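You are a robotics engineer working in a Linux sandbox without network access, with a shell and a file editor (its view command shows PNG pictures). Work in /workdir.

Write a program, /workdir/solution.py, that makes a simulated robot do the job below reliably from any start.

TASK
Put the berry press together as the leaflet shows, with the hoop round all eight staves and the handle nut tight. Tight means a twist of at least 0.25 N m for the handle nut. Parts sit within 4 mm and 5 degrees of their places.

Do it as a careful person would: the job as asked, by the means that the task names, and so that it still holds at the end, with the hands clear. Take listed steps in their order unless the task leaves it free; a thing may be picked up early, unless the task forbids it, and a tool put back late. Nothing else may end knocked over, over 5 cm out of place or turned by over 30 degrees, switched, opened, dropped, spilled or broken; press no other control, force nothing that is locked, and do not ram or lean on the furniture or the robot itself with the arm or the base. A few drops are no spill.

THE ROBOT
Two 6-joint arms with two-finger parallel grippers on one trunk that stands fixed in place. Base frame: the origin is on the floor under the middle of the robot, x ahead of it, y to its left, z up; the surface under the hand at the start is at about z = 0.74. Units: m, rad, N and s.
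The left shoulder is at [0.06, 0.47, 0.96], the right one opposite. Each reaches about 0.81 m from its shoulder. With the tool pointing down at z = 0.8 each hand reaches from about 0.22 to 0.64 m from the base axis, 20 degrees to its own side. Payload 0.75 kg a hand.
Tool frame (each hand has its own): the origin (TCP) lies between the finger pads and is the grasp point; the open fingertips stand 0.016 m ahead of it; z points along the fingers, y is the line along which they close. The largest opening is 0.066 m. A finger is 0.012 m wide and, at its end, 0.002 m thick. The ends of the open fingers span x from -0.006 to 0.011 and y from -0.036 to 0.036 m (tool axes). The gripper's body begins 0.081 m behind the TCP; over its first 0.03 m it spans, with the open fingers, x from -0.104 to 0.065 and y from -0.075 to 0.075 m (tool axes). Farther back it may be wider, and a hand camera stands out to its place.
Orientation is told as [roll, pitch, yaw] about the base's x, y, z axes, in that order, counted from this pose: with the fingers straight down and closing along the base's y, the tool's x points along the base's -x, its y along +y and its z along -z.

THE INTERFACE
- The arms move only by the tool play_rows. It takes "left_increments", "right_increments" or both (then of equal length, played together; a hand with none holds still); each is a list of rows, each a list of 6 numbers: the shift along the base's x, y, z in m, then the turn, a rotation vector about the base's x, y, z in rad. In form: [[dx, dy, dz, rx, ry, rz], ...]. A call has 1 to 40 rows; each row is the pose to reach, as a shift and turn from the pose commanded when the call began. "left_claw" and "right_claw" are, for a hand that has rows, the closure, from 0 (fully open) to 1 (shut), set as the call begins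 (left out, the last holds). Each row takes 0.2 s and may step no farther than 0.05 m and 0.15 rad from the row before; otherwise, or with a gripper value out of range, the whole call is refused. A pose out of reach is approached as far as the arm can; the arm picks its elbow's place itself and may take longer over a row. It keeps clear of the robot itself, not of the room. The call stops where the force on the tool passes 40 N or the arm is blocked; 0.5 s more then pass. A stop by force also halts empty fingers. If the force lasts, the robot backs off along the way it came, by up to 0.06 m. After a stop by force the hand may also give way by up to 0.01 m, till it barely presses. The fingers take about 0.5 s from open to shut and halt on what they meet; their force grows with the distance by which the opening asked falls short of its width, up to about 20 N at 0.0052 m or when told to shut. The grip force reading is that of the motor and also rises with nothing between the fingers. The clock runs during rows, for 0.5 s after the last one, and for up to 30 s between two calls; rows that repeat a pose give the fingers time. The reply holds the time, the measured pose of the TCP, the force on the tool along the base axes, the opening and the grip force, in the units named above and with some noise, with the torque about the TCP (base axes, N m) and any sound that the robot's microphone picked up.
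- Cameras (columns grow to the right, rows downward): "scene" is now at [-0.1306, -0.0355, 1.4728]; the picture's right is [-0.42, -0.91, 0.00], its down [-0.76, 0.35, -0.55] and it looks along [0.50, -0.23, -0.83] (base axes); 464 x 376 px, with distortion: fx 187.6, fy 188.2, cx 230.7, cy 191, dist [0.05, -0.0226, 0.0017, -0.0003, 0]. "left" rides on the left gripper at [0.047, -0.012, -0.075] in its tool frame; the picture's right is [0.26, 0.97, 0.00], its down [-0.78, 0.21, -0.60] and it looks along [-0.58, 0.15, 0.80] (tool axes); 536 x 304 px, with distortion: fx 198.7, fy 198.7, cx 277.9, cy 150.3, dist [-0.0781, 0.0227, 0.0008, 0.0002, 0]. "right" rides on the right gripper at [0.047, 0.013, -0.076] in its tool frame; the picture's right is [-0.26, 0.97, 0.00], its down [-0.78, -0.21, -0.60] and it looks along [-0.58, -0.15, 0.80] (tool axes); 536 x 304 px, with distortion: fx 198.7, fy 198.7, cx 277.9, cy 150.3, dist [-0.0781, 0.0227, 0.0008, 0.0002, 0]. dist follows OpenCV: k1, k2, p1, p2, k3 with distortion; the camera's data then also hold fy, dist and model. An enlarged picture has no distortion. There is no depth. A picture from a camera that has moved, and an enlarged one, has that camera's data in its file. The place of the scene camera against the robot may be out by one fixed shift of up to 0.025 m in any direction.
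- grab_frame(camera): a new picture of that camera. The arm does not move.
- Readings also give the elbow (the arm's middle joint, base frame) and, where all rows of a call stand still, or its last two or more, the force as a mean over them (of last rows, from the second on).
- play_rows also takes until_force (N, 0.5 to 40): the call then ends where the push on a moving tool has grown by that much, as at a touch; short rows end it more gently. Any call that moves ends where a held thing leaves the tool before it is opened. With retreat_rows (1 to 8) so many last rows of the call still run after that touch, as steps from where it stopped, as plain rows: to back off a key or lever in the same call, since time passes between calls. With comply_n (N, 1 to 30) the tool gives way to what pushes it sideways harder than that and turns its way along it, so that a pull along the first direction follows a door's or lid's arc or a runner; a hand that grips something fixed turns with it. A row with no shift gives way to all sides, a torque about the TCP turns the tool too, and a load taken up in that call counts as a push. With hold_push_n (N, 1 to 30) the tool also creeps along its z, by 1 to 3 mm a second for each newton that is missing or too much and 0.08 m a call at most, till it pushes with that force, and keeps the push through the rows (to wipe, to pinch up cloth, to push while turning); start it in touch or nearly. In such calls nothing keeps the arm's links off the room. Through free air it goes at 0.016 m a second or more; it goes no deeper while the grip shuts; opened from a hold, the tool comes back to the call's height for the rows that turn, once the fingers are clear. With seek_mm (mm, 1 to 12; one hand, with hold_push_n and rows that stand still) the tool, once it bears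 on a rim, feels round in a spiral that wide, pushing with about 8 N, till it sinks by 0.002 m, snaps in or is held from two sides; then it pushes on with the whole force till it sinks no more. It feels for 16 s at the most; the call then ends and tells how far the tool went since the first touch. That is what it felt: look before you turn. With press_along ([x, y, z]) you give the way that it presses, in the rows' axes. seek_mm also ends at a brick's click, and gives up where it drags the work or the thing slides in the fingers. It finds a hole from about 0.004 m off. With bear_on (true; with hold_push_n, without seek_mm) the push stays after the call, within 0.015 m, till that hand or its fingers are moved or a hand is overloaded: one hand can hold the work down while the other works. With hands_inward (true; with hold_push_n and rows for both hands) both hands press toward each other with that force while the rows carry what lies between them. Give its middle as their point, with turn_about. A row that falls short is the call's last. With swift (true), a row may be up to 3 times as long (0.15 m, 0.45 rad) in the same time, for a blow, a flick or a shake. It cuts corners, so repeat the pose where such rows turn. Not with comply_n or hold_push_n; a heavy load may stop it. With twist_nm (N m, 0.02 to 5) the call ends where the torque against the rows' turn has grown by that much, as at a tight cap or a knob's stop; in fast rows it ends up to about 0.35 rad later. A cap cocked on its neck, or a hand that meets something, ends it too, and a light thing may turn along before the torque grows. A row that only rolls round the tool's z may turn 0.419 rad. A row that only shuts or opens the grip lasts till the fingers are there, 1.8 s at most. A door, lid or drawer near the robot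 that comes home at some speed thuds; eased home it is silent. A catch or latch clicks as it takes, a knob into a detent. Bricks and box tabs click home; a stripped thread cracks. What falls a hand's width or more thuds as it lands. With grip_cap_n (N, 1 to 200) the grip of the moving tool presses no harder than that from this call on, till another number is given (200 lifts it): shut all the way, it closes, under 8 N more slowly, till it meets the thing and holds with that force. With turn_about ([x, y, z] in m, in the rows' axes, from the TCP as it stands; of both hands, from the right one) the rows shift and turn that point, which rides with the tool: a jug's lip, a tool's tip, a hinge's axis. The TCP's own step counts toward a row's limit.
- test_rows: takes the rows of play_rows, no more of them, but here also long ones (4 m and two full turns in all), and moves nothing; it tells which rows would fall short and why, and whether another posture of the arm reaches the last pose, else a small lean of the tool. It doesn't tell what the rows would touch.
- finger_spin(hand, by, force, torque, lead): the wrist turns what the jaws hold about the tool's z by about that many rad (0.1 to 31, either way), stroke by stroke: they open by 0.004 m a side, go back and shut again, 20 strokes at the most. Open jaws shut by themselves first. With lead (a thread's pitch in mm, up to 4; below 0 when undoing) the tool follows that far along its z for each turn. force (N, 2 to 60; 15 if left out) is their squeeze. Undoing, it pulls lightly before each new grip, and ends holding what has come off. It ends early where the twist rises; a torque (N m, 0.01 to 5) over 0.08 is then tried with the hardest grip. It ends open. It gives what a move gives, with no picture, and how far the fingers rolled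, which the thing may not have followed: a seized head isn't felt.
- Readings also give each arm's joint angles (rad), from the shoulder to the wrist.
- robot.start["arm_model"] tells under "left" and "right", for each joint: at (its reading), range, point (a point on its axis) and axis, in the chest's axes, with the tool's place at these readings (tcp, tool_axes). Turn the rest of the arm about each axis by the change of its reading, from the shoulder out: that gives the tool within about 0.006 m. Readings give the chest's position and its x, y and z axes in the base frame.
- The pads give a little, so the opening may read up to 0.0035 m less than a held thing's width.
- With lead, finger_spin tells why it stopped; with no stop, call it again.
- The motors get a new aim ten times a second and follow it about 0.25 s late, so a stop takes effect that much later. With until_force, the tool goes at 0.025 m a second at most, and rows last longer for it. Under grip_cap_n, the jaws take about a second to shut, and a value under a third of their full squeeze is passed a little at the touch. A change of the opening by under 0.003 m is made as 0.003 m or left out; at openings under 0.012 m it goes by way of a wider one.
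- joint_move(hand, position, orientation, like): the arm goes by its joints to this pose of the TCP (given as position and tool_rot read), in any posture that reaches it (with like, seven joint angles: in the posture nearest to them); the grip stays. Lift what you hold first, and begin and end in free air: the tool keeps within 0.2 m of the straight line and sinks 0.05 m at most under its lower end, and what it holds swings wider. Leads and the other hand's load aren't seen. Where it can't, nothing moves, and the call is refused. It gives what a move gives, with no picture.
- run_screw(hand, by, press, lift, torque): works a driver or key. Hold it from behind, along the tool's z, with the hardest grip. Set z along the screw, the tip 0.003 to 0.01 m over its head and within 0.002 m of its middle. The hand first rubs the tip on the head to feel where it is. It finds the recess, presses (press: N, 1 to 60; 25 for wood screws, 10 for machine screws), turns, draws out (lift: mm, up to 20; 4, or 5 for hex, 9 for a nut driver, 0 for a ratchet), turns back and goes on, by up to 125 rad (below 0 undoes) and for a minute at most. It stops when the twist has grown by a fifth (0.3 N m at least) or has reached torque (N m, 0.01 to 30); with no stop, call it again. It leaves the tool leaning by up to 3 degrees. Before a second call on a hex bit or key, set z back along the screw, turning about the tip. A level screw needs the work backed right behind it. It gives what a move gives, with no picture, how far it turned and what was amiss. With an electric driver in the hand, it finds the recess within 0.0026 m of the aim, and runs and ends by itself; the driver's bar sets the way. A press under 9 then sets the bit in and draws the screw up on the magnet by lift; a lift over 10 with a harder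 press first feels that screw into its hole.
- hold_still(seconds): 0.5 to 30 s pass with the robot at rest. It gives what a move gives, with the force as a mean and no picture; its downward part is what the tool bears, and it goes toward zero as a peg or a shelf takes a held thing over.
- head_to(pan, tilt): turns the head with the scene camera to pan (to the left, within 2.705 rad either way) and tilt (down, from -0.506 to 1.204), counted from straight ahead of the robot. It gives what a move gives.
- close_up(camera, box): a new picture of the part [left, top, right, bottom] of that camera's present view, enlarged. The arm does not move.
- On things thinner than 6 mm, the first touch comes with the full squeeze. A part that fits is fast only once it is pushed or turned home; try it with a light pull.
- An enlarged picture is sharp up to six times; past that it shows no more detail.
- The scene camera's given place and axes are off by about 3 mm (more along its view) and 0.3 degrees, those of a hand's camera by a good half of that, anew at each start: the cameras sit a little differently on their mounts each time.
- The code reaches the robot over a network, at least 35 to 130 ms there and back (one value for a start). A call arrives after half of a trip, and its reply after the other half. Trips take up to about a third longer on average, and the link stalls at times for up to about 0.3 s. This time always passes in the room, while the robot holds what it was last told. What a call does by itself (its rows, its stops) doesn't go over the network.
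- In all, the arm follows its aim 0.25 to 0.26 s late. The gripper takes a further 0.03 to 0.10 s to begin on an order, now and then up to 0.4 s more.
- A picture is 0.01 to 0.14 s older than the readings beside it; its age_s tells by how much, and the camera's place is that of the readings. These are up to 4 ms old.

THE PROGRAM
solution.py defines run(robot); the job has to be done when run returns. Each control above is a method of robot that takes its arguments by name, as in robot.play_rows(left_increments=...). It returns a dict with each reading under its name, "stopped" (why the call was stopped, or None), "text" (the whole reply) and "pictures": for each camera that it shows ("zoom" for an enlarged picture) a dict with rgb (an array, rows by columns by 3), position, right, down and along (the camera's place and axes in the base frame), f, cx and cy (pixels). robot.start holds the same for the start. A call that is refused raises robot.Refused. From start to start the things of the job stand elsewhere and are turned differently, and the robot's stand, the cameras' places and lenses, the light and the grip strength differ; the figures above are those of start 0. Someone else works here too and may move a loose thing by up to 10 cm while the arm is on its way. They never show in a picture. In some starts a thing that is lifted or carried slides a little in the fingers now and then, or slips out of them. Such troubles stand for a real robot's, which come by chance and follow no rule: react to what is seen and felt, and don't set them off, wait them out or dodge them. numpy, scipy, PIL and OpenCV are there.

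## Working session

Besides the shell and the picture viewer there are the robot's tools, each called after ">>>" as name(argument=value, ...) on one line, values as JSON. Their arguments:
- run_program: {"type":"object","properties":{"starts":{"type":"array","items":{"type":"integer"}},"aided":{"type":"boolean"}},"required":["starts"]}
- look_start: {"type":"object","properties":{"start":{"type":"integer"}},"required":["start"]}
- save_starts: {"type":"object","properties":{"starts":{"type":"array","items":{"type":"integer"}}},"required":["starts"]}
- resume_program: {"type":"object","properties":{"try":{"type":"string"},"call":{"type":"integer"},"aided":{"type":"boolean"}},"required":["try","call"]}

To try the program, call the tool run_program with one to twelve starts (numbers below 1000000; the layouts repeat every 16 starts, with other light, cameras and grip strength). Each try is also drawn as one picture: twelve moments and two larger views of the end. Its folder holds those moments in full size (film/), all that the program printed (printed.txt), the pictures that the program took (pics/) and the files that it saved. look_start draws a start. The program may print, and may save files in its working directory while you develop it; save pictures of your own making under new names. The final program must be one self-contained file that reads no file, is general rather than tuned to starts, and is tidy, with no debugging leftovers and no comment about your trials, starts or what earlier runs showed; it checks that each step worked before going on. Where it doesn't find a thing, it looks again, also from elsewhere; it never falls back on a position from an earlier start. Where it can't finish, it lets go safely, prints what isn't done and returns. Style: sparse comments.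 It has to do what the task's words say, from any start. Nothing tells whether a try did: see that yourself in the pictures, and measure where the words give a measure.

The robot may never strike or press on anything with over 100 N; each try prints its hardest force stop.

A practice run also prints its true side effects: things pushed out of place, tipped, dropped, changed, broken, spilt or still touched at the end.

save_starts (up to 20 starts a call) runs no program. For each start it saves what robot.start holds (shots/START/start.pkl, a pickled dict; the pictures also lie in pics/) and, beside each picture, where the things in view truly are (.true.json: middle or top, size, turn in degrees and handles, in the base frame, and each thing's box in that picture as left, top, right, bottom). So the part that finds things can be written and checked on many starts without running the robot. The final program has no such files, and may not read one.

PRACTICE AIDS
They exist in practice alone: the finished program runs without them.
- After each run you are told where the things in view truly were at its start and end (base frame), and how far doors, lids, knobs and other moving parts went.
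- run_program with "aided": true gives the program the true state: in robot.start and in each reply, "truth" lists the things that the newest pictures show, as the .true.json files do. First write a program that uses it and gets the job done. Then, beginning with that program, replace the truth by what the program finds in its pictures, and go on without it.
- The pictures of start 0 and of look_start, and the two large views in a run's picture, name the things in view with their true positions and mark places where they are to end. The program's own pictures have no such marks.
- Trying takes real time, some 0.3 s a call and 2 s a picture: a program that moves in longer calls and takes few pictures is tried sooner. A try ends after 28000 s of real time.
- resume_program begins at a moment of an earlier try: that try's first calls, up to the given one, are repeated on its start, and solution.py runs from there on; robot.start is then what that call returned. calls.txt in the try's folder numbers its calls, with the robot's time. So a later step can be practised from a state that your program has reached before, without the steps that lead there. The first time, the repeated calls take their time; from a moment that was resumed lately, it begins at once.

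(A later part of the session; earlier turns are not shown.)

```bash
cd /workdir; cat src/g_job.py | head -520
```

```text
# ---------------------------------------------------------------- the job

FLOOR, POCKET_TOP, NUT_HOME, SCREW_TOP = 35.5, 55, 193.5, 210
TABLE_FRONT = 0.235  # from the screw to the table's near edge
PITCH, KNOBS = 2 * MM, np.array([40.5, 0, 14.3]) * MM
TIGHT = 0.85  # N m as read at the wrist, whose friction accounts for up to half of it
STACK = [(SLEEVE, 70), (DISC, 28), (SPACER, 18), (SPACER, 18), (HEAD, 16), (RING, 8)]
ROUND_SEARCH = [(0, 0), (0, 0), (3, 0), (-3, 0), (0, 3), (0, -3), (4, 4), (-4, 4), (-4, -4), (4, -4)]
SEARCH = {STAVE: [(0, 0), (0, 2), (0, -2), (2, 0), (-2, 0), (0, 4), (0, -4), (2, 2), (-2, -2), (2, -2), (-2, 2), (0, 0)]}
SETTLES = {NUT: 2.5, DISC: 5, STAVE: 8}  # mm above its seat from which a part may be let go
SLIPS = sorted(itertools.product((0, 5.5, -4, 11), (0, 5, -5, 11, -11, 18, -18, 27, -27)), key=np.linalg.norm)
ELBOW_ROOM = Kind("room for a hand", Shape([drum(90, 0, 1)], step=0.05))


def leaflet_steps(base):
    """The leaflet's steps, each a kind and its seats."""

    def seat(z, mouth, top, yaw=0, out=0):
        return Site(base @ spin(Z, yaw * DEG) @ pose(np.array([out, 0, z]) * MM), mouth=(mouth - z) * MM, entry=(top + 20 - z) * MM)

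    levels = FLOOR + np.cumsum([0] + [height for _, height in STACK[:-1]])
    stack = [(kind, [seat(z, SCREW_TOP, SCREW_TOP)]) for (kind, _), z in zip(STACK, levels)]
    staves = [(STAVE, [seat(FLOOR, POCKET_TOP, POCKET_TOP, yaw, 58) for yaw in yaws]) for yaws in ((90, 45, 0, 315), (135, 180, 225, 270))]
    hoop = (HOOP, [seat(FLOOR + 80, FLOOR + 100, SCREW_TOP, 90)])
    return stack[:1] + staves + [hoop] + stack[1:] + [(NUT, [seat(SCREW_TOP - 4, SCREW_TOP, SCREW_TOP)])]


class Job:
    def __init__(self, robot):
        self.robot, self.head = robot, Head(robot)
        self.hands = [Hand(robot, name) for name in ("left", "right")]
        self.press, self.fixed, self.loose, self.placed = [], [], [], []
        self.area, self.steps, self.doubts, self.setbacks = np.zeros((0, 2)), [], [], []
        self.early_moves, self.twists, self.tight = 6, 0, False

    @property
    def things(self):
        return self.press + self.fixed + self.placed + self.loose

    @property
    def limbs(self):
        return [limb for hand in self.hands for limb in hand.limbs]

    # ------------------------------------------------------------ moving

    def travel(self, hand, goal, opening=None):
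        self.park(*(other for other in self.hands if other is not hand))
        self.drive(hand, goal, opening)

    def drive(self, hand, goal, opening=None):
        carried = hand_points(max(hand.gap, opening or 0))
        if hand.held:
            carried = np.vstack([carried, apply(hand.held.T, hand.held.kind.shape.points[::2])])
        hand.follow(route(hand, hand.q, goal, carried, Terrain(self.things)), opening)

    def park(self, *hands):
        for hand in hands:
            if np.abs(hand.q - hand.park).max() > 0.1:
                self.drive(hand, hand.park)

    # ------------------------------------------------------------ looking

    def get_bearings(self):
        """Finds the base, the leaflet and the parts, then has each hand look at the base from all round."""
        self.park(*self.hands)
        for _ in range(3):
            view = self.head.overview(self.limbs)
            seen = find_base(view)
            if seen is not None:
                break
        else:
            raise Trouble("the press's base is not to be seen")
        base = pose(np.r_[seen[:2, 3], TABLE], rot(Z * heading(seen)))
        self.head.correction = base @ inv(seen)
        view.T = self.head.correction @ view.T
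        self.press = press_at(base)
        self.fixed = [thing for thing in [find_leaflet(view, base)] if thing]
        self.note(discover(view, (RACK, PEG) + PARTS, self.things))
        self.calibration = Calibration(self.hands, base)
        for hand in self.hands:
            self.calibrate(hand)
        self.press = press_at(self.calibration.base)
        self.steps = leaflet_steps(self.calibration.base)
        self.search()

    def calibrate(self, hand):
        base = self.press[0]
        options = lookouts(hand, base.centre + Z * 0.03, (0.22, 0.45), Terrain(self.things), TABLE + 0.2)
        visited, good = [hand.q], 0
        while good < 7:
            if len(visited) > 14 or not len(options):
                raise Trouble(f"the {hand.name} hand cannot make out the base")
            apart = norm((options[:, None] - np.array(visited)) * [2, 2, 1.5, 1.2, 1.2, 0.7]).min(1)
            visited.append(options[(apart * np.exp(-0.08 * norm(options - hand.q))).argmax()])
            self.travel(hand, visited[-1])
            hand.grip(0.066)
            view = hand.look(corners_of(self.press), 20 if good else 60)
            fit, start = sight_base(view, base.T, self.loose if good > 2 else [])
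            if fit and fit.support > 0.68 and fit.seen > 200:
                self.calibration.add(hand, view, fit, start)
                good += 1

    def note(self, found):
        edge = self.press[0].T[0, 3] - TABLE_FRONT
        self.fixed += [t for t in found if t.kind not in PARTS]
        self.loose += [t for t in found if t.kind in PARTS and t.centre[0] > edge]
        corners = corners_of(self.loose + self.press)[:, :2]
        self.area = np.vstack([self.area, corners, corners * [0, 1] + [edge + 0.03, 0]])

    def surplus(self, kind):
        return sum(t.kind is kind for t in self.things) - kind.count

    def lacking(self):
        return [kind for kind in PARTS if self.surplus(kind) < 0]

    def sighted(self, view, thing, reaches):
        return settle(view, thing, [t for t in self.things if t is not thing], reaches, prior([6, 6, 2], [0.5, 0.5, 10]))

    def refit(self, view, thing, reaches):
        """Updates a loose thing from a view that bears it out; gives what the view shows."""
        seen = self.sighted(view, thing, reaches)
        if seen.score > 0.55 and seen.shown > 0.3:
            thing.T, thing.rise = seen.T, seen.rise
        return seen

    def survey(self):
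        """Forgets the loose parts that are no longer where they were or are too many, and finds the lacking ones anew."""
        self.park(*self.hands)
        view, scores = self.head.overview(self.limbs), {}
        for thing in list(self.loose):
            seen = self.sighted(view, thing, (3, 2, 1.3, 0.8))
            scores[thing] = seen.score
            if seen.shown > 0.4 and (seen.score < 0.55 or norm(offset(seen.T, thing.T) * [1, 1, 1, 0, 0, 0.03]) > 6 * MM):
                self.loose.remove(thing)
        for thing in sorted(self.loose, key=scores.get):
            if self.surplus(thing.kind) > 0:
                self.loose.remove(thing)
        self.note(discover(view, self.lacking(), self.things))
        self.search()

    def search(self):
        """Looks over the table with the hands' cameras until all parts are known."""
        for y, x in itertools.product((0.3, 0.05, -0.2, -0.5, -0.8), (0.33, 0.58)):
            if not self.lacking():
                return
            hand, target = self.hands[y < 0], np.array([x, y, TABLE])
            options = lookouts(hand, target, (0.3, 0.45), Terrain(self.things), TABLE + 0.22)
            if len(options):
                steep = (hand.tool_at(options) @ hand.mount)[:, 2, 3] - 0.03 * norm(options - hand.q)
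                self.travel(hand, options[steep.argmax()], 0.066)
                self.note(discover(hand.look(target + drum(0.2, 0, 0.08)), self.lacking(), self.things))

    def sight_press(self, view, others=()):
        """The correction that takes the press to where a view has it."""
        belief = prior(1.2, 0.3, view.T, self.press[0].centre)
        fit = Fit([view], self.press + self.placed, belief, (3, 2, 1.3, 0.8), others=self.loose + list(others))
        return fit.motion if fit.support > 0.5 and fit.seen > 40 else np.eye(4)

    def local_fix(self, hand):
        return self.sight_press(hand.look(corners_of(self.press)), [hand.load] if hand.held else [])

    def scene_of_press(self, others=()):
        view = self.head.look(corners_of(self.press + list(others)), self.limbs)
        view.T = inv(self.sight_press(view, others)) @ view.T
        return view

    def see_load(self, hand, *views):
        """Sees how the part lies in the fingers, allowing for a slip only where the pictures demand it."""
        views = [hand.look(corners_of([hand.load]), 18), *views]
        load, pads = hand.load, hand.tool @ pose(TIP / 2)
        down = pads[:3, 1] * pads[2, 1] - Z

        def fitted(T, reaches, shift, turn):
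            belief = prior([shift, 0.7, shift], [0.6, turn, 0.8], pads, apply(T, load.kind.shape.centre)[0])
            fit = Fit(views, [Thing(load.kind, T)], belief, reaches, others=self.press + self.placed)
            return (fit.support * fit.seen + 4) / (fit.seen + 8) * (fit.seen > 0), fit.motion @ T, fit.seen

        support, T, seen = fitted(load.T, (2.5, 1.5, 1, 0.8), 1.2, 0.8)
        needed = support + np.clip(9 / (seen + 1), 0.06, 0.2)
        for drop, turn in SLIPS:
            if support > (0.87 if abs(drop) + abs(turn) < 7 else 0.8):
                break
            slipped = fitted(pose(down * drop * MM) @ pads @ spin(Y, turn * DEG) @ inv(pads) @ load.T, (4, 2.5, 1.5, 1, 0.8), 2, 3)
            if slipped[0] > needed:
                needed, (support, T, _) = slipped[0] + 0.01, slipped
        if support > 0.45:
            hand.held.T = inv(hand.tool) @ T
        return support

    def check_load(self, hand, *views):
        name = hand.held.kind.name
        if hand.gap < EMPTY:
            raise Trouble(f"the {name} slipped out of the fingers")
        if not hand.grasp.fits(hand.gap) or self.see_load(hand, *views) <= 0.45:
            raise Trouble(f"the {name} does not lie in the fingers as it should")

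    def look_at_work(self, hand):
        """Checks the load over the press from two sides; gives the correction of the press's place for this hand."""
        local, view = self.local_fix(hand), self.scene_of_press([hand.load])
        view.T = local @ view.T
        self.check_load(hand, view)
        return local

    def sits(self, view, thing):
        """Whether a view leaves room for the belief that a fitted part is in its seat."""
        others = [t for t in self.press + self.placed if t is not thing]
        fit = Fit([view], [thing], prior(1.5, 2), (3, 2, 1.3, 0.8), others=others)
        least = 0.13 if thing.kind is SPACER else 0.4  # dark wood shows faintly against the shaded disc
        return fit.seen < 12 or fit.support > least and norm(fit.x[:3]) < 5 * MM

    def check_fitted(self, hand):
        """Sees that the part just let go has stayed in its seat."""
        thing, view = self.placed[-1], hand.look(corners_of(self.press + self.placed))
        view.T = inv(self.sight_press(view)) @ view.T
        if not self.sits(view, thing):
            self.park(hand)
            if not self.sits(self.scene_of_press(), thing):
                self.placed.pop()
                raise Trouble(f"the {thing.kind.name} did not stay in its seat")

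    # ------------------------------------------------------------ picking and placing

    def pick(self, move):
        hand, grasp, thing, skew = move.arm, move.grasp, move.source.thing, move.source.skew
        turn = spin(Z, skew * DEG) @ move.turn
        on_part = turn @ grasp.T

        def opening():
            costs = room_to_take(hand, thing.T @ on_part, grasp, skew, Terrain([t for t in self.things if t is not thing]))
            if np.isinf(costs).all():
                raise Trouble(f"there is no room for the fingers at the {thing.kind.name}")
            return grasp.wide(skew, list(SPARE)[costs.argmin()])

        self.travel(hand, hand.joints(backed(thing.T @ on_part, BACK[-1])), opening())
        hand.servo(backed(thing.T @ on_part, BACK[-1]), within=(3, 3, 3))
        view = hand.look(np.vstack([corners_of([thing]), thing.centre + circle(0.07, 0, 8)]))
        if self.refit(view, thing, (7, 5, 3, 2, 1.3, 0.8)).score < 0.55:
            self.loose.remove(thing)
            self.note(discover(view, PARTS, self.things))
            raise Trouble(f"the {thing.kind.name} is not where it was")
        for other in self.loose:
            if other is not thing and norm(other.centre - thing.centre) < 0.15:
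                self.refit(view, other, (4, 2.5, 1.5, 1))
        near = backed(raised(thing.T, thing.rise) @ on_part, 0.025)
        hand.slide(near, opening=opening())
        hand.servo(near, within=(1.5, 1.5, 3))
        if self.refit(hand.look(corners_of([thing])), thing, (3, 2, 1.3, 0.8)).score < 0.3:
            raise Trouble(f"the {thing.kind.name} has been moved")
        T = raised(thing.T, thing.rise)
        hand.take(raised(T @ on_part, -grasp.sink), grasp)
        self.loose.remove(thing)
        hand.held = Thing(thing.kind, grasp.closed_on(inv(hand.tool) @ T @ turn))
        hand.slide(raised(hand.tool, move.source.entry))
        self.check_load(hand)

    def best_turn(self, hand, sites):
        """Of the poses that the load may have at these sites, the easiest one to give it as it lies in the fingers."""
        places = np.array([site.T for site in sites])[:, None] @ spin(Z, SYMMETRY.get(hand.held.kind, ROUND))
        tools, terrain = raised(places @ inv(hand.held.T), 3 * MM), terrain_at(sites[0], hand.held.kind, self.things)
        costs = reach_cost(hand, tools, sites[0].entry, 0.12) + [[site.cost] for site in sites]
        best, least = None, np.inf
        for k in zip(*np.unravel_index(np.argsort(costs, axis=None), costs.shape)):
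            if costs[k] >= least:
                break
            if (cost := costs[k] + room_cost(hand, tools[k], hand.grasp.loose, terrain, 0.5)) < least:
                best, least = k, cost
        if best is None:
            raise Trouble(f"the {hand.held.kind.name} cannot be set down as it is held")
        return sites[best[0]], places[best]

    def carry(self, hand, site):
        """Brings the load over a site; gives the pose it is to have there, and that pose as this hand has it."""
        for _ in range(4):
            place, held = self.best_turn(hand, [site])[1], hand.held.T
            self.travel(hand, hand.joints(raised(place @ inv(held), site.entry)))
            if site.rest is None:
                local = self.look_at_work(hand)
            else:
                local = np.eye(4)
                self.check_load(hand)
            if norm(offset(hand.held.T, held)[3:]) < 4 * DEG:
                return place, local @ place
        raise Trouble(f"the {hand.held.kind.name} keeps turning in the fingers")

    def put_down(self, hand, site):
        aim = self.carry(hand, site)[1] @ inv(hand.held.T)
        hand.slide(raised(aim, 0.011))
        hand.servo(raised(aim, 0.009), hand.foot, (2, 2, 2))
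        if site.lands is not None:
            hand.servo(aim, hand.foot, (2, 2, 2))
        elif hand.lower(aim, 0.007, 5) > 7 * MM:
            raise Trouble("something is in the way on the table")
        self.leave(hand, site)

    def leave(self, hand, site):
        thing = hand.let_go(hand.grasp.wide())
        self.loose.append(laid(thing.kind, thing.T if site.lands is None else site.lands, site.rest))

    def insert(self, hand, site):
        """Tries the load at the mouth of its seat, a little to one side each time it is held up, then lowers it home.

        A stave goes to the outer wall of its pocket, which leaves the hoop more of its shoulder to rest on."""
        kind = hand.held.kind
        outward = site.T[:3, 0] * 1.8 * MM * (kind is STAVE)
        for aside in SEARCH.get(kind, ROUND_SEARCH):
            seat, seen = self.carry(hand, site)
            aim = seen @ pose(np.r_[aside, 0] * MM) @ inv(hand.held.T)
            hand.slide(raised(aim, site.mouth + 0.005))
            hand.servo(raised(aim, site.mouth + 0.003), hand.foot, (0.7, 0.7, 1.8))
            entered = kind is NUT or hand.feel(raised(aim, site.mouth - 0.012), hand.foot, 6, 0.012, 1) < 4 * MM
            if entered and self.lower_home(hand, pose(outward) @ seen, site.mouth):
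                hand.let_go()
                return Thing(kind, pose(outward / 3) @ seat)
            hand.slide(raised(aim, site.entry))
        raise Trouble(f"the {kind.name} does not go in")

    def lower_home(self, hand, seat, mouth):
        """Tells whether to let go: the load is home, or it binds both ways and will slide home once it is free."""
        aim, settles = seat @ inv(hand.held.T), SETTLES.get(hand.held.kind, 14) * MM
        for _ in range(3):
            if hand.lower(aim, 0.004, 7) < settles:
                self.see_load(hand)
                if (hand.load.T - seat)[2, 3] < settles + 3 * MM:
                    break
            if hand.feel(raised(aim, mouth), hand.foot, 12) < 10 * MM:
                return False
        return True

    def put_on_hoop(self, hand, site):
        """Lowers the hoop over the staves' tongues and lets it go once it is centred on their narrow shoulders.

        It is turned a little at the last, so that its sides cross the shoulders' corners and have more to rest on."""
        def sighted_aim():
            """The mean of the sightings since the hoop last moved in the fingers."""
            aims.append(self.look_at_work(hand) @ seat @ inv(hand.held.T))
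            apart = offset(np.array(aims) @ hand.held.T, aims[-1] @ hand.held.T)
            alike = norm(apart * [1, 1, 0.7, 0.07, 0.07, 0.07]) < 2.5 * MM
            return nudged(aims[-1] @ hand.held.T, apart[alike].mean(0)) @ inv(hand.held.T)

        askew = spin(Z, 3 * DEG)
        for _ in range(4):
            seat, seen = self.carry(hand, site)
            aims = [seen @ inv(hand.held.T)]
            hand.slide(raised(aims[0], site.mouth + 0.012))
            aim = sighted_aim()
            hand.servo(raised(aim, site.mouth + 0.004), hand.foot, (0.7, 0.7, 1.8))
            hand.slide(raised(aim, site.mouth - 0.003), 0.015)
            past_tongue = pose(seat[:3, 0] * 2 * MM) @ aim
            hand.servo(raised(past_tongue, site.mouth - 0.005), hand.foot, (0.8, 0.8, 1.5))
            if hand.feel(raised(past_tongue, 0.006), hand.foot, 7, 0.012, 1) < 3 * MM:
                if hand.ease_down(sighted_aim() @ hand.held.T @ askew @ inv(hand.held.T)):
                    hand.let_go(hand.grasp.width + 6 * MM)
                    return Thing(HOOP, seat @ askew)
            hand.slide(raised(aim, site.entry))
        raise Trouble("the hoop does not go over the staves")

    # ------------------------------------------------------------ the nut

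    def find_nut(self):
        """The nut's pose on the screw, and how far it still has to go down."""
        self.park(*self.hands)
        self.placed = [t for t in self.placed if t.kind is not NUT]
        home = raised(self.press[0].T, NUT_HOME * MM)
        view, tries = self.scene_of_press([Thing(NUT, raised(home, 6 * MM))]), []
        for height, yaw in itertools.product((1, 6, 11), ROUND[:12]):
            T = raised(home, height * MM) @ spin(Z, yaw)
            fit = Fit([view], [Thing(NUT, T)], prior([0.4, 0.4, 5], [0.3, 0.3, 10]), (4, 2.5, 1.5, 1, 0.7), others=self.press + self.placed)
            tries.append((fit.support, fit.motion @ T))
        support, T = max(tries, key=lambda t: t[0])
        if support < 0.45:
            raise Trouble("the handle nut is not to be seen on the screw")
        gap = (T - home)[2, 3]
        self.placed.append(Thing(NUT, pose(home[:3, 3] + Z * gap, rot(Z * heading(T)))))
        return self.placed[-1].T, gap

    def crank(self, nut, angle):
        """Runs the nut down by pushing one of its knobs round with the shut fingertips."""
        turned = np.r_[np.arange(0, angle + 75 * DEG, 10 * DEG), angle + 75 * DEG, angle + 55 * DEG]
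        tips = (nut @ spin(Z, np.pi / 2 - turned) @ np.r_[KNOBS, 1])[:, :3] - np.outer(turned / (2 * np.pi) * PITCH, Z)
        terrain, options = Terrain(self.fixed), []
        for hand, lean, flip in itertools.product(self.hands, LEANS, (1, -1)):
            inward = unit((hand.shoulder - nut[:3, 3]) * [1, 1, 0])
            tools = pose(tips) @ backed(Grasp(0, np.cross(Z, inward), 0 * X, inward, lean, flip).T, -0.009)
            lap = tools[:36:3]
            options.append(((reach_cost(hand, lap, 0.04) + room_cost(hand, lap, 0, terrain)).max() + lean / 30, hand, tools))
        cost, hand, tools = min(options, key=lambda option: option[0])
        if not np.isfinite(cost):
            raise Trouble("the handle is out of reach")
        self.travel(hand, hand.joints(raised(tools[0], 0.045)), 0)
        hand.servo(raised(tools[0], 0.025), within=(2, 2, 3))
        hand.approach(tools[0])
        hand.follow(hand.joints(tools[1:]))
        hand.slide(raised(hand.tool, 0.04))

    def twist(self, nut):
        """Turns the nut by its hub as far as one grip allows; tells whether it came tight."""
        turned = np.arange(57) * 6 * DEG
        helix = pose(np.outer(-turned / (2 * np.pi) * PITCH, Z)) @ spin(Z, -turned)
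        terrain, options = Terrain(self.fixed), []
        for hand, grasp, half in itertools.product(self.hands, GRASPS[NUT], HALF):
            tools = nut @ spin(Z, half) @ helix @ grasp.T
            costs = reach_cost(hand, tools, 0.0)
            smooth = np.r_[True, np.abs(np.diff(hand.joints(tools), axis=0)).max(1) < 0.3]
            n = np.cumprod(smooth & (costs < 9)).sum()
            # The jaws may slide round the hub until they meet the handle's bar.
            sure = (n - 1) * 6 * DEG - (np.arctan2(grasp.T[1, 1], grasp.T[0, 1]) % np.pi - 40 * DEG)
            if sure > 15 * DEG and np.isfinite(room_cost(hand, tools[:n:4], grasp.wide(), terrain)).all():
                cost = costs[:n].mean() + grasp.cost - 2.5 * np.log(sure) + 1.5 * self.doubts.count((hand, grasp))
                options.append((cost, hand, grasp, tools[:n]))
        if not options:
            self.crank(nut, 30 * DEG)
            return False
        _, hand, grasp, tools = min(options, key=lambda option: option[0])
        self.doubts.append((hand, grasp))
        self.travel(hand, hand.joints(backed(tools[0], BACK[-1])), grasp.wide())
        hand.slide(backed(tools[0], 0.025))
        tools = self.local_fix(hand) @ tools
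        hand.servo(backed(tools[0], 0.025), within=(1.5, 1.5, 3))
        hand.take(tools[0], grasp)
        path, torque, gingerly = hand.joints(tools @ inv(tools[0]) @ hand.tool)[1:], 0.0, False
        while len(path) and torque < TIGHT:
            if gingerly:
                hand.play(path[:1], pressing=True)
                path = path[1:]
            else:
                gingerly = hand.play(path[:12], twist_nm=0.3)
                path = path[norm(path - hand.q).argmin() + 1 if gingerly else 12:]
            torque = hand.reply[hand.name + "_torque"][2]
            gingerly = gingerly or torque > 0.35
        hand.let_go()
        return torque >= TIGHT

    def tighten(self):
        self.twists += 1
        nut, gap = self.find_nut()
        if gap > 1.5 * MM:
            self.crank(nut, (gap - 0.3 * MM) / PITCH * 2 * np.pi)
        else:
            self.tight = self.twist(nut)

    # ------------------------------------------------------------ deciding

    def difficulty(self, kind, sites, things):
        return plan(self.hands, kind, sites, sites, things)[0] / 2

    def built_before(self, kind):
        """The parts still to be fitted that may stand on the press by the time one of this kind has its turn."""
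        last = max(k for k, step in enumerate(self.steps) if step[0] is kind)
        return [Thing(k, seat.T) for k, seats in self.steps[:last + (kind is STAVE)] for seat in seats]

    def seats_for(self, kind):
        """The seats to fill next: the hardest one first, where its neighbours would get in the way."""
        seats = next(seats for k, seats in self.steps if k is kind and seats)
        if kind is NUT:
            return [Site(seats[0].T @ turn, mouth=seats[0].mouth, entry=seats[0].entry) for turn in spin(Z, ROUND[:12])]
        if len(seats) > 1:
            built = self.press + self.placed
            costs = [self.difficulty(kind, [seat], built + [Thing(kind, s.T) for s in seats if s is not seat]) for seat in seats]
            if max(costs) > 2.5:
                return [seats[np.argmax(costs)]]
        return list(seats)

    def best_move(self, candidates, seats, things):
        kind, sources = candidates[0].kind, [site for thing in candidates for site in sites_of(thing)]
        cost, move = plan(self.hands, kind, sources, seats, things, doubts=self.doubts)
        if cost > REGRASP + 1.5:
            spots = free_spots(kind, {0} | {t.rest for t in candidates if t.rest}, things, self.area, self.hands)
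            cost, move = plan(self.hands, kind, sources, seats, things, spots, doubts=self.doubts)
        return cost, move

    def aside(self, thing, avoid=()):
        """A move to a spot from which the thing can be fetched when its turn comes."""
        kind = thing.kind
        later = self.built_before(kind) + [Thing(ELBOW_ROOM, pose(t.centre * [1, 1, 0] + Z * TABLE)) for t in avoid]
        spots = free_spots(kind, {0, thing.rest or 0}, self.things + later, self.area, self.hands)
        if spots and any(k is kind and seats for k, seats in self.steps):
            seats = [Site(seat.T, entry=seat.entry) for k, seats in self.steps if k is kind for seat in seats] if kind is STAVE else self.seats_for(kind)
            return plan(self.hands, kind, sites_of(thing), seats, self.things, spots, later, self.doubts)[1]

    def clearing_move(self, candidates):
        """A move that takes away a part that keeps the hands from one of these."""
        def freed(pair):
            return self.difficulty(pair[0].kind, sites_of(pair[0]), [t for t in self.things if t is not pair[1]]), norm(pair[0].centre - pair[1].centre)

        pairs = [(t, o) for t in candidates for o in self.loose if o is not t and norm(o.centre - t.centre) < 0.2]
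        for thing, other in sorted(pairs, key=freed)[:4]:
            move = self.aside(other, [thing])
            if move:
                return move

    def early_move(self):
        """A move that fetches a part while the press does not yet bar the way to it."""
        for thing in self.loose:
            sites, fixed = sites_of(thing), self.press + self.fixed + self.placed
            later = self.difficulty(thing.kind, sites, fixed + self.built_before(thing.kind))
            if later > 6 and self.difficulty(thing.kind, sites, fixed) < later - 3:
                move = self.aside(thing) or self.clearing_move([thing])
                if move:
                    return move

    def next_move(self, kind):
        candidates, seats = [t for t in self.loose if t.kind is kind], self.seats_for(kind)
        if not candidates:
            raise Trouble(f"no {kind.name} is to be seen")
        if kind is HEAD and all(t.rest for t in candidates):
            spots = free_spots(kind, [0], self.things, self.area, self.hands)
            seats = on_edge(sorted(spots, key=lambda spot: norm(spot.T[:3, 3] - candidates[0].centre))[:12], 28 * MM)
        cost, move = self.best_move(candidates, seats, self.things)
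        if cost > 16:
            clear = [t for t in self.things if t not in self.loose]
            if self.best_move(candidates, seats, clear)[0] < cost - 4:
                move = self.clearing_move(candidates) or move
        if move is None:
            raise Trouble(f"no {kind.name} is within reach")
        return move

    # ------------------------------------------------------------ going on
```

```bash
cd /workdir; sed -n 520,600p src/g_job.py; cat dev/t_nut107.py; cat dev/t_plan.py; cat dev/build.sh; cat dev/sum.sh
```

```text
    def advance(self):
        """Makes the next move of the leaflet's first step that is not yet done."""
        if any(t.kind is NUT for t in self.loose):
            self.steps[-1] = leaflet_steps(self.press[0].T)[-1]
        kind, seats = next((step for step in self.steps if step[1]), (None, None))
        if kind is None:
            return self.tighten()
        move = self.early_move() if kind is STAVE and self.early_moves else None
        self.early_moves = self.early_moves - 1 if move else self.early_moves * (kind is not STAVE)
        move = move or self.next_move(kind)
        self.doubts.append((move.arm, move.grasp))
        self.pick(move)
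        if move.target.rest is not None:
            self.put_down(move.arm, move.target)
        else:
            self.placed.append((self.put_on_hoop if kind is HOOP else self.insert)(move.arm, move.target))
            self.check_fitted(move.arm)
            seats.remove(move.target if move.target in seats else seats[0])
            self.setbacks.clear()
        self.doubts.pop()

    def put_back(self, hand):
        """Sets the load down on a free spot by feel; just as it hangs, if it cannot be given a way to rest."""
        kind, hanging = hand.held.kind, pose(R=DOWN) @ hand.held.T
        spots = free_spots(kind, range(len(kind.rests)), self.things, self.area, [hand])
        if not spots:
            raise Trouble("there is no room on the table")
        height = TABLE + max(TIP[2], -apply(hanging, kind.shape.corners)[:, 2].min())
        spots += [Site(pose([*spot.T[:2, 3], height]) @ spin(Z, yaw) @ hanging, 0, cost=8) for yaw, spot in enumerate(spots)]
        for spot in spots:
            spot.cost += 1.5 * spot.rest + 4 * norm(spot.T[:3, 3] - self.press[0].centre)
        spot, place = self.best_turn(hand, spots)
        self.travel(hand, hand.joints(raised(place @ inv(hand.held.T), 0.04)))
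        hand.lower(place @ inv(hand.held.T), 0.012, 5)
        self.leave(hand, spot)

    def free_hands(self):
        reply = self.robot.hold_still(seconds=0.5)
        for hand in self.hands:
            hand.read(reply)
            if hand.held and hand.gap > EMPTY:
                self.put_back(hand)
            elif np.abs(hand.q - hand.park).max() > 0.1:
                hand.held = None
                hand.withdraw()
        self.park(*self.hands)

    def undone(self):
        if not self.steps:
            return ["nothing has been fitted"]
        return [f"{len(seats)} x {kind.name} not fitted" for kind, seats in self.steps if seats] + ["the handle nut is not tight"] * (not self.tight)


def run(robot):
    job, tidy = Job(robot), True
    for _ in range(90):
        if job.tight or job.twists > 15 or len(job.setbacks) > 9:
            break
        try:
            if not tidy:
                job.free_hands()
                if job.steps:
                    job.survey()
                tidy = True
            job.advance() if job.steps else job.get_bearings()
        except Exception as setback:
            job.setbacks.append(setback)
            tidy = False
    try:
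        job.free_hands()
    except Exception as setback:
        print(f"The hands could not be taken clear: {setback}.")
    if job.undone():
        print(f"Not done: {'; '.join(job.undone())}." + "".join(f" Last setback: {s}." for s in job.setbacks[-1:]))
    else:
        print("The press is together and its handle nut is tight.")
from lib import *
for ck in ('044_start107/ck0134.pkl','044_start107/ck0560.pkl','044_start107/ck0876.pkl'):
    j=loadck(ck); nut=[t for t in j.loose if t.kind is NUT][0]
    fixed=j.press+j.fixed+j.placed; s=sites_of(nut)
    print(ck,nut.centre/MM,heading(nut.T)/DEG,'now %.2f'%j.difficulty(NUT,s,fixed),'later %.2f'%j.difficulty(NUT,s,fixed+j.built_before(NUT)),'all %.2f'%j.difficulty(NUT,s,j.things), 'nofix %.2f'%j.difficulty(NUT,s,j.press+j.placed))
    c,m=plan(j.hands,NUT,s,s,fixed); print('  src',m and (m.arm.name,m.grasp.width,np.degrees(np.arccos(-(m.source.T@m.turn@m.grasp.T)[2,2]))))
    t=time.time(); c,m=j.best_move([nut],j.seats_for(NUT),j.things); print('  best',c,m and (m.arm.name,m.target.T[:3,3]/MM),time.time()-t)
    m=j.aside(nut); print('  aside',m and (m.arm.name,m.target.T[:3,3]/MM))
from lib import *
from multiprocessing import Pool
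cv2.setNumThreads(1)
def world(s):
    B,lf,F=pickle.load(open('/workdir/dev/true%d.pkl'%s,'rb'))
    things=[Thing(KK[n],T,r) for n,T,r in F]
    fixed=press_at(B)+[Thing(Kind('leaflet',Shape([lf/MM],step=.05)),pose(Z*TABLE))]+[t for t in things if t.kind in(RACK,PEG)]
    return B,fixed,[t for t in things if t.kind in PARTS]
def desc(m):
    return '%s w%.0f tilt %.0f skew %d from %s rest %s to %s %s'%(m.arm.name[0],m.grasp.width*1e3,np.degrees(np.arccos(min(1,-(m.source.T@m.turn@m.grasp.T)[2,2]))),m.source.skew,m.source.thing.centre[:2],m.source.rest,m.target.T[:2,3],m.target.rest)
_bm=Job.best_move
def bm(s,*a):
    c,m=_bm(s,*a)
    if m is not None: m.cost=c
    return c,m
Job.best_move=bm
Move.cost=99
def one(s):
    B,fixed,loose=world(s%16);job=Job.__new__(Job);job.hands=[Arm('left'),Arm('right')];job.press,job.fixed,job.placed,job.loose=fixed[:2],fixed[2:],[],loose
    if s>=16:
        r=np.random.default_rng(s)
        for h in job.hands: h.bias=r.normal(0,[1.1,.45,.55,3,1.5,2.6])*DEG
    job.area=np.zeros((0,2));job.note([]);job.doubts=[];job.steps=leaflet_steps(B);out='start %d B %s\n'%(s,B[:2,3]);t0=time.time();nm=0
    def do(m,seats):
        k=m.source.thing.kind;loose.remove(m.source.thing)
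        if m.target.rest is None: job.placed.append(Thing(k,raised(m.target.T,-.015*(k is HOOP))));seats.remove(m.target if k is not NUT else seats[0])
        else: loose.append(Thing(k,m.target.T,m.target.rest))
    for kind,seats in job.steps:
        for _ in range(5*(kind is STAVE and not job.placed[1:])):
            m=job.early_move()
            if not m: break
            nm+=1;out+='  early %s %s\n'%(m.source.thing.kind.name,desc(m));do(m,[])
        for _ in range(16):
            if not seats: break
            try: m=job.next_move(kind)
            except Trouble as e:
                out+='  FAIL %s %s\n'%(e,[(t.centre[:2].round(2),t.rest) for t in loose if t.kind is kind]);job.placed+=[Thing(kind,x.T) for x in seats];seats.clear();break
            nm+=1;k=m.source.thing.kind
            if m.cost>LIM or k is HEAD and m.grasp.width<.05 or k in (HEAD,RING) and m.cost>7: out+='  %s%s %.1f %s\n'%('' if k is kind else 'CLEAR ',k.name,m.cost,desc(m))
            do(m,seats)
        else: out+='  LOOP\n';break
    return out+'  moves %d time %.0f'%(nm,time.time()-t0)
LIM=float(__import__('os').environ.get('LIM',14))
if __name__=='__main__':
    for m in Pool(2).imap(one,[int(a) for a in sys.argv[1:]] or range(16)): print(m,flush=True)
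#!/bin/bash
# build.sh [main.py [checkpoint.pkl]] : dev build of solution.py; no arguments = clean build
cd /workdir
if [ $# -eq 0 ]; then cat src/[a-z]_*.py > solution.py; exit; fi
cat src/[a-z]_*.py dev/zdev.py > solution.py
if [ -n "$2" ]; then python3 -c "import sys,zlib,base64;print('STATE=%r'%base64.b64encode(zlib.compress(open('$2','rb').read())))" >> solution.py; else echo "STATE=None" >> solution.py; fi
cat dev/$1 >> solution.py
python3 -m py_compile solution.py
#!/bin/bash
cd /workdir/runs; for d in $1; do n=$(grep -c " PICK " $d/log.txt); echo "$d picks $n $(grep -h 'END real' $d/log.txt | sed 's/.*END//') BUG $(grep -c BUG $d/log.txt) tw $(grep -c 'TWIST' $d/log.txt) cr $(grep -c CRANK $d/log.txt): $(grep -h TROUBLE $d/log.txt | sed 's/.*#\([0-9]*\) TROUBLE/\1/; s/the right arm was stopped on its way: stopped//; s/the left arm was stopped on its way: stopped//' | cut -c1-75 | awk '{k=$0; sub(/^[0-9]* /,"",k); if(!(k in s)){s[k]=$1}; c[k]++} END{for(k in c) printf "[%s x%d @%s] ", k, c[k], s[k]}' | cut -c1-420)"; grep -h "HOOP" $d/log.txt | sed 's/.*HOOP/    HOOP/'; grep -h -B3 "tight True" $d/log.txt | grep -o " M [-0-9.]*" | tr '\n' ' '; echo; done
```

```bash
cd /workdir; cat src/e_plan.py; cat dev/m12.py
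```

```text
# ---------------------------------------------------------------- grasps and plans

class Grasp:
    """The tool's pose on a part: jaws close along an axis, the fingertips at a point (mm), the tool leaning to one side."""

    def __init__(self, width, axis, tip, side, lean, flip, cost=0.0, skew=0, sink=0.0):
        z = -np.cos(lean * DEG) * Z - np.sin(lean * DEG) * side
        R = np.array([np.cross(axis * flip, z), axis * flip, z]).T
        self.T, self.width, self.cost = pose(np.array(tip) * MM - R @ TIP, R), width * MM, cost
        self.skew = skew  # how far askew (degrees) a part may stand for the jaws to square it
        self.sink = sink * MM  # on low parts the fingertips go on down until they all but touch
        self.loose = min(0.066, self.width + 8 * MM)

    def wide(self, skew=0, spare=16):
        return min(0.066, self.width + (spare + abs(skew) / 2) * MM)

    def fits(self, gap):
        return -4.5 * MM < gap - self.width < 3 * MM

    def closed_on(self, T):
        """Where a part that stood at T, in the tool's frame, lies once the jaws have centred and squared it."""
        pads = T @ self.T
        return pose(pads[:3, 3] * [1, 0, 1], rot(np.cross(pads[:3, 1], Y)) @ pads[:3, :3]) @ inv(self.T)


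def grasps_on_top(width, axis, low, leans, beyond=0.0, at=0 * X, **options):
    """Grasps from above whose lowest fingertip corner lies at a given height."""
    sides = [(lean, np.cross(Z, axis) * (np.sign(lean) or 1), np.sin(abs(lean) * DEG)) for lean in leans]
    return [Grasp(width, axis, at - side * beyond * sine + Z * (low + 5.5 * sine), side, abs(lean), flip, **options)
            for lean, side, sine in sides for flip in (1, -1)[:1 + bool(lean or at.any())]]


def grasps_from_side(width, axis, height, beyond, leans, **options):
    """Grasps that also take the part when it lies."""
    side = np.cross(Z, axis)
    return [Grasp(width, axis, -side * (beyond - 5.5 * abs(np.cos(lean * DEG))) + Z * height, side, lean, flip, **options)
            for lean in leans for flip in (1, -1)]


def bearing(degrees):
    return rot(Z * degrees * DEG) @ X


ROUND, HALF = np.arange(24) * 15 * DEG, np.array([0, np.pi])
LEANS = (0, 9, 14, 18, 24, 30, 35, 40, 46, 54)
GRASPS = {
    STAVE: grasps_on_top(6, X, 84, LEANS[::2] + (54, 60, 68, 76), 7, skew=40) + grasps_on_top(6, X, 85, (60, 64, 68, 72), 1, skew=40, cost=4)
    + grasps_on_top(33, Y, 85, LEANS[::2] + (54, 64, 74), cost=0.7)
    + [grasp for width, axis, beyond in ((37, Y, 3.5), (12, X, 10)) for height, leans in ((68, (50, 62, 76, 90)), (40, (90, 110, 130)))
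       for grasp in grasps_from_side(width, axis, height, beyond, leans, cost=1.0)],
    SLEEVE: grasps_on_top(34, Y, 52, LEANS + (66,)) + grasps_from_side(34, Y, 48, 9, (50, 62, 76, 90, 115), cost=1.5),
    DISC: grasps_on_top(44, Y, 15, LEANS),
    SPACER: grasps_on_top(54, Y, 4, LEANS) + grasps_on_top(54, Y, 8, LEANS[1:], cost=0.7),
    HEAD: grasps_on_top(56, Y, 3.5, LEANS, 7, sink=3.2) + grasps_on_top(36, Y, 9.8, LEANS, 7, sink=1, cost=5)
    + grasps_from_side(56, Y, 7.5, 6, (128, 135.5, 150, 170)),
    RING: grasps_on_top(32, Y, 3.5, LEANS, 7, sink=3.2),
    # A finger on a lug's end and one inside hold the hoop level.
    HOOP: grasps_on_top(33.5, X, 7, (0, 14, -14, 28, -28, 42, -42), at=X * 78.75),
    NUT: grasps_on_top(34, Y, 7, LEANS) + [grasp for a in (60, 120) for grasp in grasps_on_top(35, bearing(a), 11, LEANS, cost=1.5)],
}
GRASPS = {kind: [g for g in grasps if kind.shape.distance(apply(g.T, hand_points(g.loose))).min() > MM] for kind, grasps in GRASPS.items()}
SYMMETRY = {STAVE: HALF, HOOP: HALF, NUT: HALF}
BACK = np.array([0, 0.015, 0.035, 0.06])
SPARE = {16: 0.0, 8: 4.0}  # mm by which the jaws open wider than the part, and the cost of it
REGRASP = 4.0


class Site:
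    """A pose of a part: on the table in one of its ways of resting, or on the press, where it slides in from a mouth."""

    def __init__(self, T, rest=None, thing=None, skew=0, mouth=0.0, entry=0.03, cost=0.0, lands=None):
        self.T, self.rest, self.thing, self.skew = T, rest, thing, skew
        self.mouth, self.entry, self.cost, self.lands = mouth, entry, cost, lands


class Move:
    def __init__(self, arm, grasp, source, turn, target):
        self.arm, self.grasp, self.source, self.turn, self.target = arm, grasp, source, turn, target


def sites_of(thing):
    skews = (0, 13, -13, 26, -26, 40, -40) if thing.kind is STAVE and thing.rest == 0 else (0,)
    return [Site(thing.T @ spin(Z, skew * DEG), thing.rest, thing, skew, cost=abs(skew) / 13 + bool(skew)) for skew in skews]


def backed(T, distance):
    return T @ pose(np.multiply.outer(-np.asarray(distance), Z))


def reach_cost(arm, T, entry, leeway=0.0):
    """The cost of working at tool poses, as far as the joints and the tool's lean go."""
    q = arm.joints(np.array([T, backed(T, BACK[-1]), pose(np.multiply.outer(entry, Z)) @ T]))
    lean = np.arccos(-T[..., 2, 2].clip(-1, 1)).clip(0, 1.1)
    return np.where(np.abs(q - q[0]).max((0, -1)) < 1.1 + leeway, arm.strain(q, leeway).max(0) + lean ** 2, np.inf)


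def room_cost(arm, T, opening, terrain, least=2):
    """The same, as far as the things round about go."""
    clear = terrain.clearance(arm.body(arm.joints(backed(T[..., None, :, :], BACK)), hand_points(opening))).min(-1)
    return np.where(clear < least, np.inf, 5 * ramp(clear, 12, 2) ** 2)


def room_to_take(arm, T, grasp, skew, terrain):
    """The same for fingers opened wide, and opened only as far as need be."""
    return np.array([room_cost(arm, T, grasp.wide(skew, spare), terrain) + cost for spare, cost in SPARE.items()])


def terrain_at(site, kind, things):
    """What the hand has to keep clear of at a site; at the hoop's seat a fingertip leans a stave aside."""
    return Terrain([t for t in things if t is not site.thing and not (kind is HOOP and site.rest is None and t.kind is STAVE)])


def plan(arms, kind, sources, targets, things, spots=(), later=(), doubts=()):
    """The cheapest chain of moves from a source to a target, by way of at most two spots on the table: its cost and first move.

    With things that will stand there later, the chain has to begin with a move to a spot."""
    sites, choices = [*sources, *targets, *spots], list(itertools.product(arms, GRASPS[kind]))
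    turns = spin(Z, SYMMETRY.get(kind, ROUND))
    places, entries = np.array([s.T for s in sites])[:, None] @ turns, np.array([[s.entry] for s in sites])
    costs = np.full((len(sites), len(choices), len(turns)), np.inf)
    skews, own = np.array([(abs(s.skew), s.cost) for s in sites]).T
    for k, (arm, grasp) in enumerate(choices):
        able = (skews <= grasp.skew) & ((places[:, 0, 2:] @ grasp.T @ np.insert(hand_points(grasp.wide())[::7], 3, 1, 1).T).min((1, 2)) > TABLE)
        costs[able, k] = reach_cost(arm, places[able] @ grasp.T, entries[able], 0.08) + own[able, None] + grasp.cost / 2 + 1.5 * doubts.count((arm, grasp))
    least, checked, terrains = costs.min(2), set(), {}
    a, b = len(sources), len(sources) + len(targets)
    while True:
        onward, trail, chains = least[a:b].min(0), [], []
        for _ in range(3 if spots else 1):
            total = least[:a] + onward
            site, choice = np.unravel_index(total.argmin(), total.shape)
            chain = [(site, choice)]
            for spot_for, choice_at in trail[::-1]:
                site = spot_for[choice]
                chain += [(b + site, choice), (b + site, choice := choice_at[site])]
            chains.append((total.min(), chain + [(a + least[a:b, choice].argmin(), choice)]))
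            if spots:
                leaving = least[b:] + onward
                through = least[b:] + leaving.min(1)[:, None] + REGRASP
                trail.append((through.argmin(0), leaving.argmin(1)))
                onward = through.min(0)
        total, chain = min(chains[bool(later):], key=lambda c: c[0])
        if not np.isfinite(total):
            return total, None
        if checked.issuperset(chain):
            (start, choice), (end, _) = chain[:2]
            return total, Move(*choices[choice], sites[start], turns[costs[start, choice].argmin()], sites[end])
        for site, choice in set(chain) - checked:
            (arm, grasp), key = choices[choice], sites[site].thing or site < b
            if key not in terrains:
                terrains[key] = terrain_at(sites[site], kind, [*things, *later] if site >= a else things)
            able = np.isfinite(costs[site, choice])
            tools, terrain = places[site, able] @ grasp.T, terrains[key]
            costs[site, choice, able] += (room_cost(arm, tools, grasp.loose, terrain) if a <= site < b
                                          else room_to_take(arm, tools, grasp, sites[site].skew, terrain).min(0))
            least[site, choice] = costs[site, choice].min()
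            checked.add((site, choice))


def free_spots(kind, rests, things, area, arms):
    """Poses on the table with room round them, closer together where both arms reach."""
    terrain, edges = Terrain(things), ConvexHull(area).equations
    grid = np.mgrid[0.26:0.66:0.02, -0.8:0.5:0.02, TABLE:TABLE + 1:2].reshape(3, -1).T
    grid = grid[(grid[:, :2] @ edges[:, :2].T + edges[:, 2]).max(1) < -0.015]
    far = np.max([norm(grid - arm.shoulder) for arm in arms], axis=0)
    spots = []
    for index in rests:
        rest, period = kind.rests[index]
        shape, kept = apply(rest, kind.shape.corners) + Z * 2 * MM, np.zeros((1, 3))
        shape = np.vstack([shape, apply(rest, kind.shape.points[::4]) + Z * 2 * MM])
        poses = pose(grid)[:, None] @ spin(Z, np.arange(0, period or 0.1, (30 if index else 20) * DEG))
        clear = np.array([terrain.clearance(apply(T, shape)) for T in poses])
        for k in np.argsort(far - 0.1 * (clear.min(1) >= 28)):
            if clear[k].max() >= 20 and norm(kept - grid[k]).min() > np.clip(0.35 * (far[k] - 0.55), 0.03, 0.1):
                kept = np.vstack([kept, grid[k]])
                spots += [Site(T @ rest, index, cost=ramp(c, 28, 14)) for T, c in zip(poses[k], clear[k]) if c >= 14]
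    return spots


def on_edge(spots, radius):
    """Poses just above the table from which a round part, once let go, topples onto these spots."""
    stands = [(pose(X * radius + Z * height * MM) @ spin(Y, tilt * DEG) @ pose(-X * radius), cost)
              for tilt, height, cost in ((67, 17, 0), (69, 26, 2))]
    return [Site(spot.T @ turn @ T, spot.rest, cost=spot.cost + cost, lands=spot.T)
            for spot in spots for turn in spin(Z, ROUND[::2]) for T, cost in stands]
HELD = np.array([[0.008841, 0.970599, 0.240541, 0.0008], [0.998985, 0.002052, -0.044997, -0.079193], [-0.044168, 0.240695, -0.969595, 0.029338], [0.0, 0.0, 0.0, 1.0]])
TRIALS = [(-3, 0, 0), (-3, 1.8, 76), (-3, 2.1, -76), (-3, 2.2, 76), (-3, 2.6, 76), (-3, 3, 76)]
DEEPER, HEIGHT = 6, 0.8
def hoop_truth(job):
    job.head.look(corners_of(job.press), job.limbs)
    h = [t for t in TRUTH[0] if "hoop" in t["name"]][0]
    return (np.array(h["centre"]) - [.495, -.150, .864]) / MM, h["yaw"], h["tilt"]
@guarded
def run(robot):
    r = robot.hold_still(seconds=.5)
    job = restore(robot, STATE)
    for h in job.hands: h.read(r)
    hand = job.hands[1]; job.loose = [t for t in job.loose if t.kind is not HOOP]
    H0 = pose(HELD[:3, 3], Rotation.from_matrix(HELD[:3, :3]).as_matrix())
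    hand.held, hand.grasp = Thing(HOOP, H0.copy()), GRASPS[HOOP][0]
    seat = next(s for k, s in job.steps if k is HOOP)[0].T
    seat = min(seat @ spin(Z, HALF), key=lambda T: norm(offset(T, hand.load.T)[3:]))
    for yaw, d, phi in TRIALS:
        job.look_at_work(hand); local = job.look_at_work(hand)
        goal = local @ seat @ pose(bearing(phi) * d * MM) @ spin(Z, yaw * DEG)
        aim = goal @ inv(hand.held.T)
        ok = hand.ease_down(raised(aim, (HEIGHT - 0.8) * MM))
        miss = (hand.load.T - local @ seat)[:3, 3] / MM; before = hoop_truth(job); T = hand.tool
        hand.held = None; hand.grip(hand.grasp.width + 6 * MM); after = hoop_truth(job)
        print((yaw, d, phi), ok, "est", miss, "true", *before, "jump", offset(hand.tool, T)[:3] / MM, "after", *after)
        if after[0][2] < -3: break
        now = local @ pose(after[0] * [1, 1, 0] * MM) @ seat @ spin(Z, ((after[1] + 90 + 90) % 180 - 90) * DEG)
        H = raised(now @ inv(H0), -DEEPER * MM)
        hand.servo(H, within=(1, 1, 0.8)); hand.grip(0)
        hand.held = Thing(HOOP, inv(hand.tool) @ now); hand.held.T[1, 3] = H0[1, 3]
        hand.slide(raised(hand.tool, 0.008)); hand.servo(raised(local @ seat @ inv(hand.held.T), 0.006), hand.foot, (1, 1, 1.5))
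```

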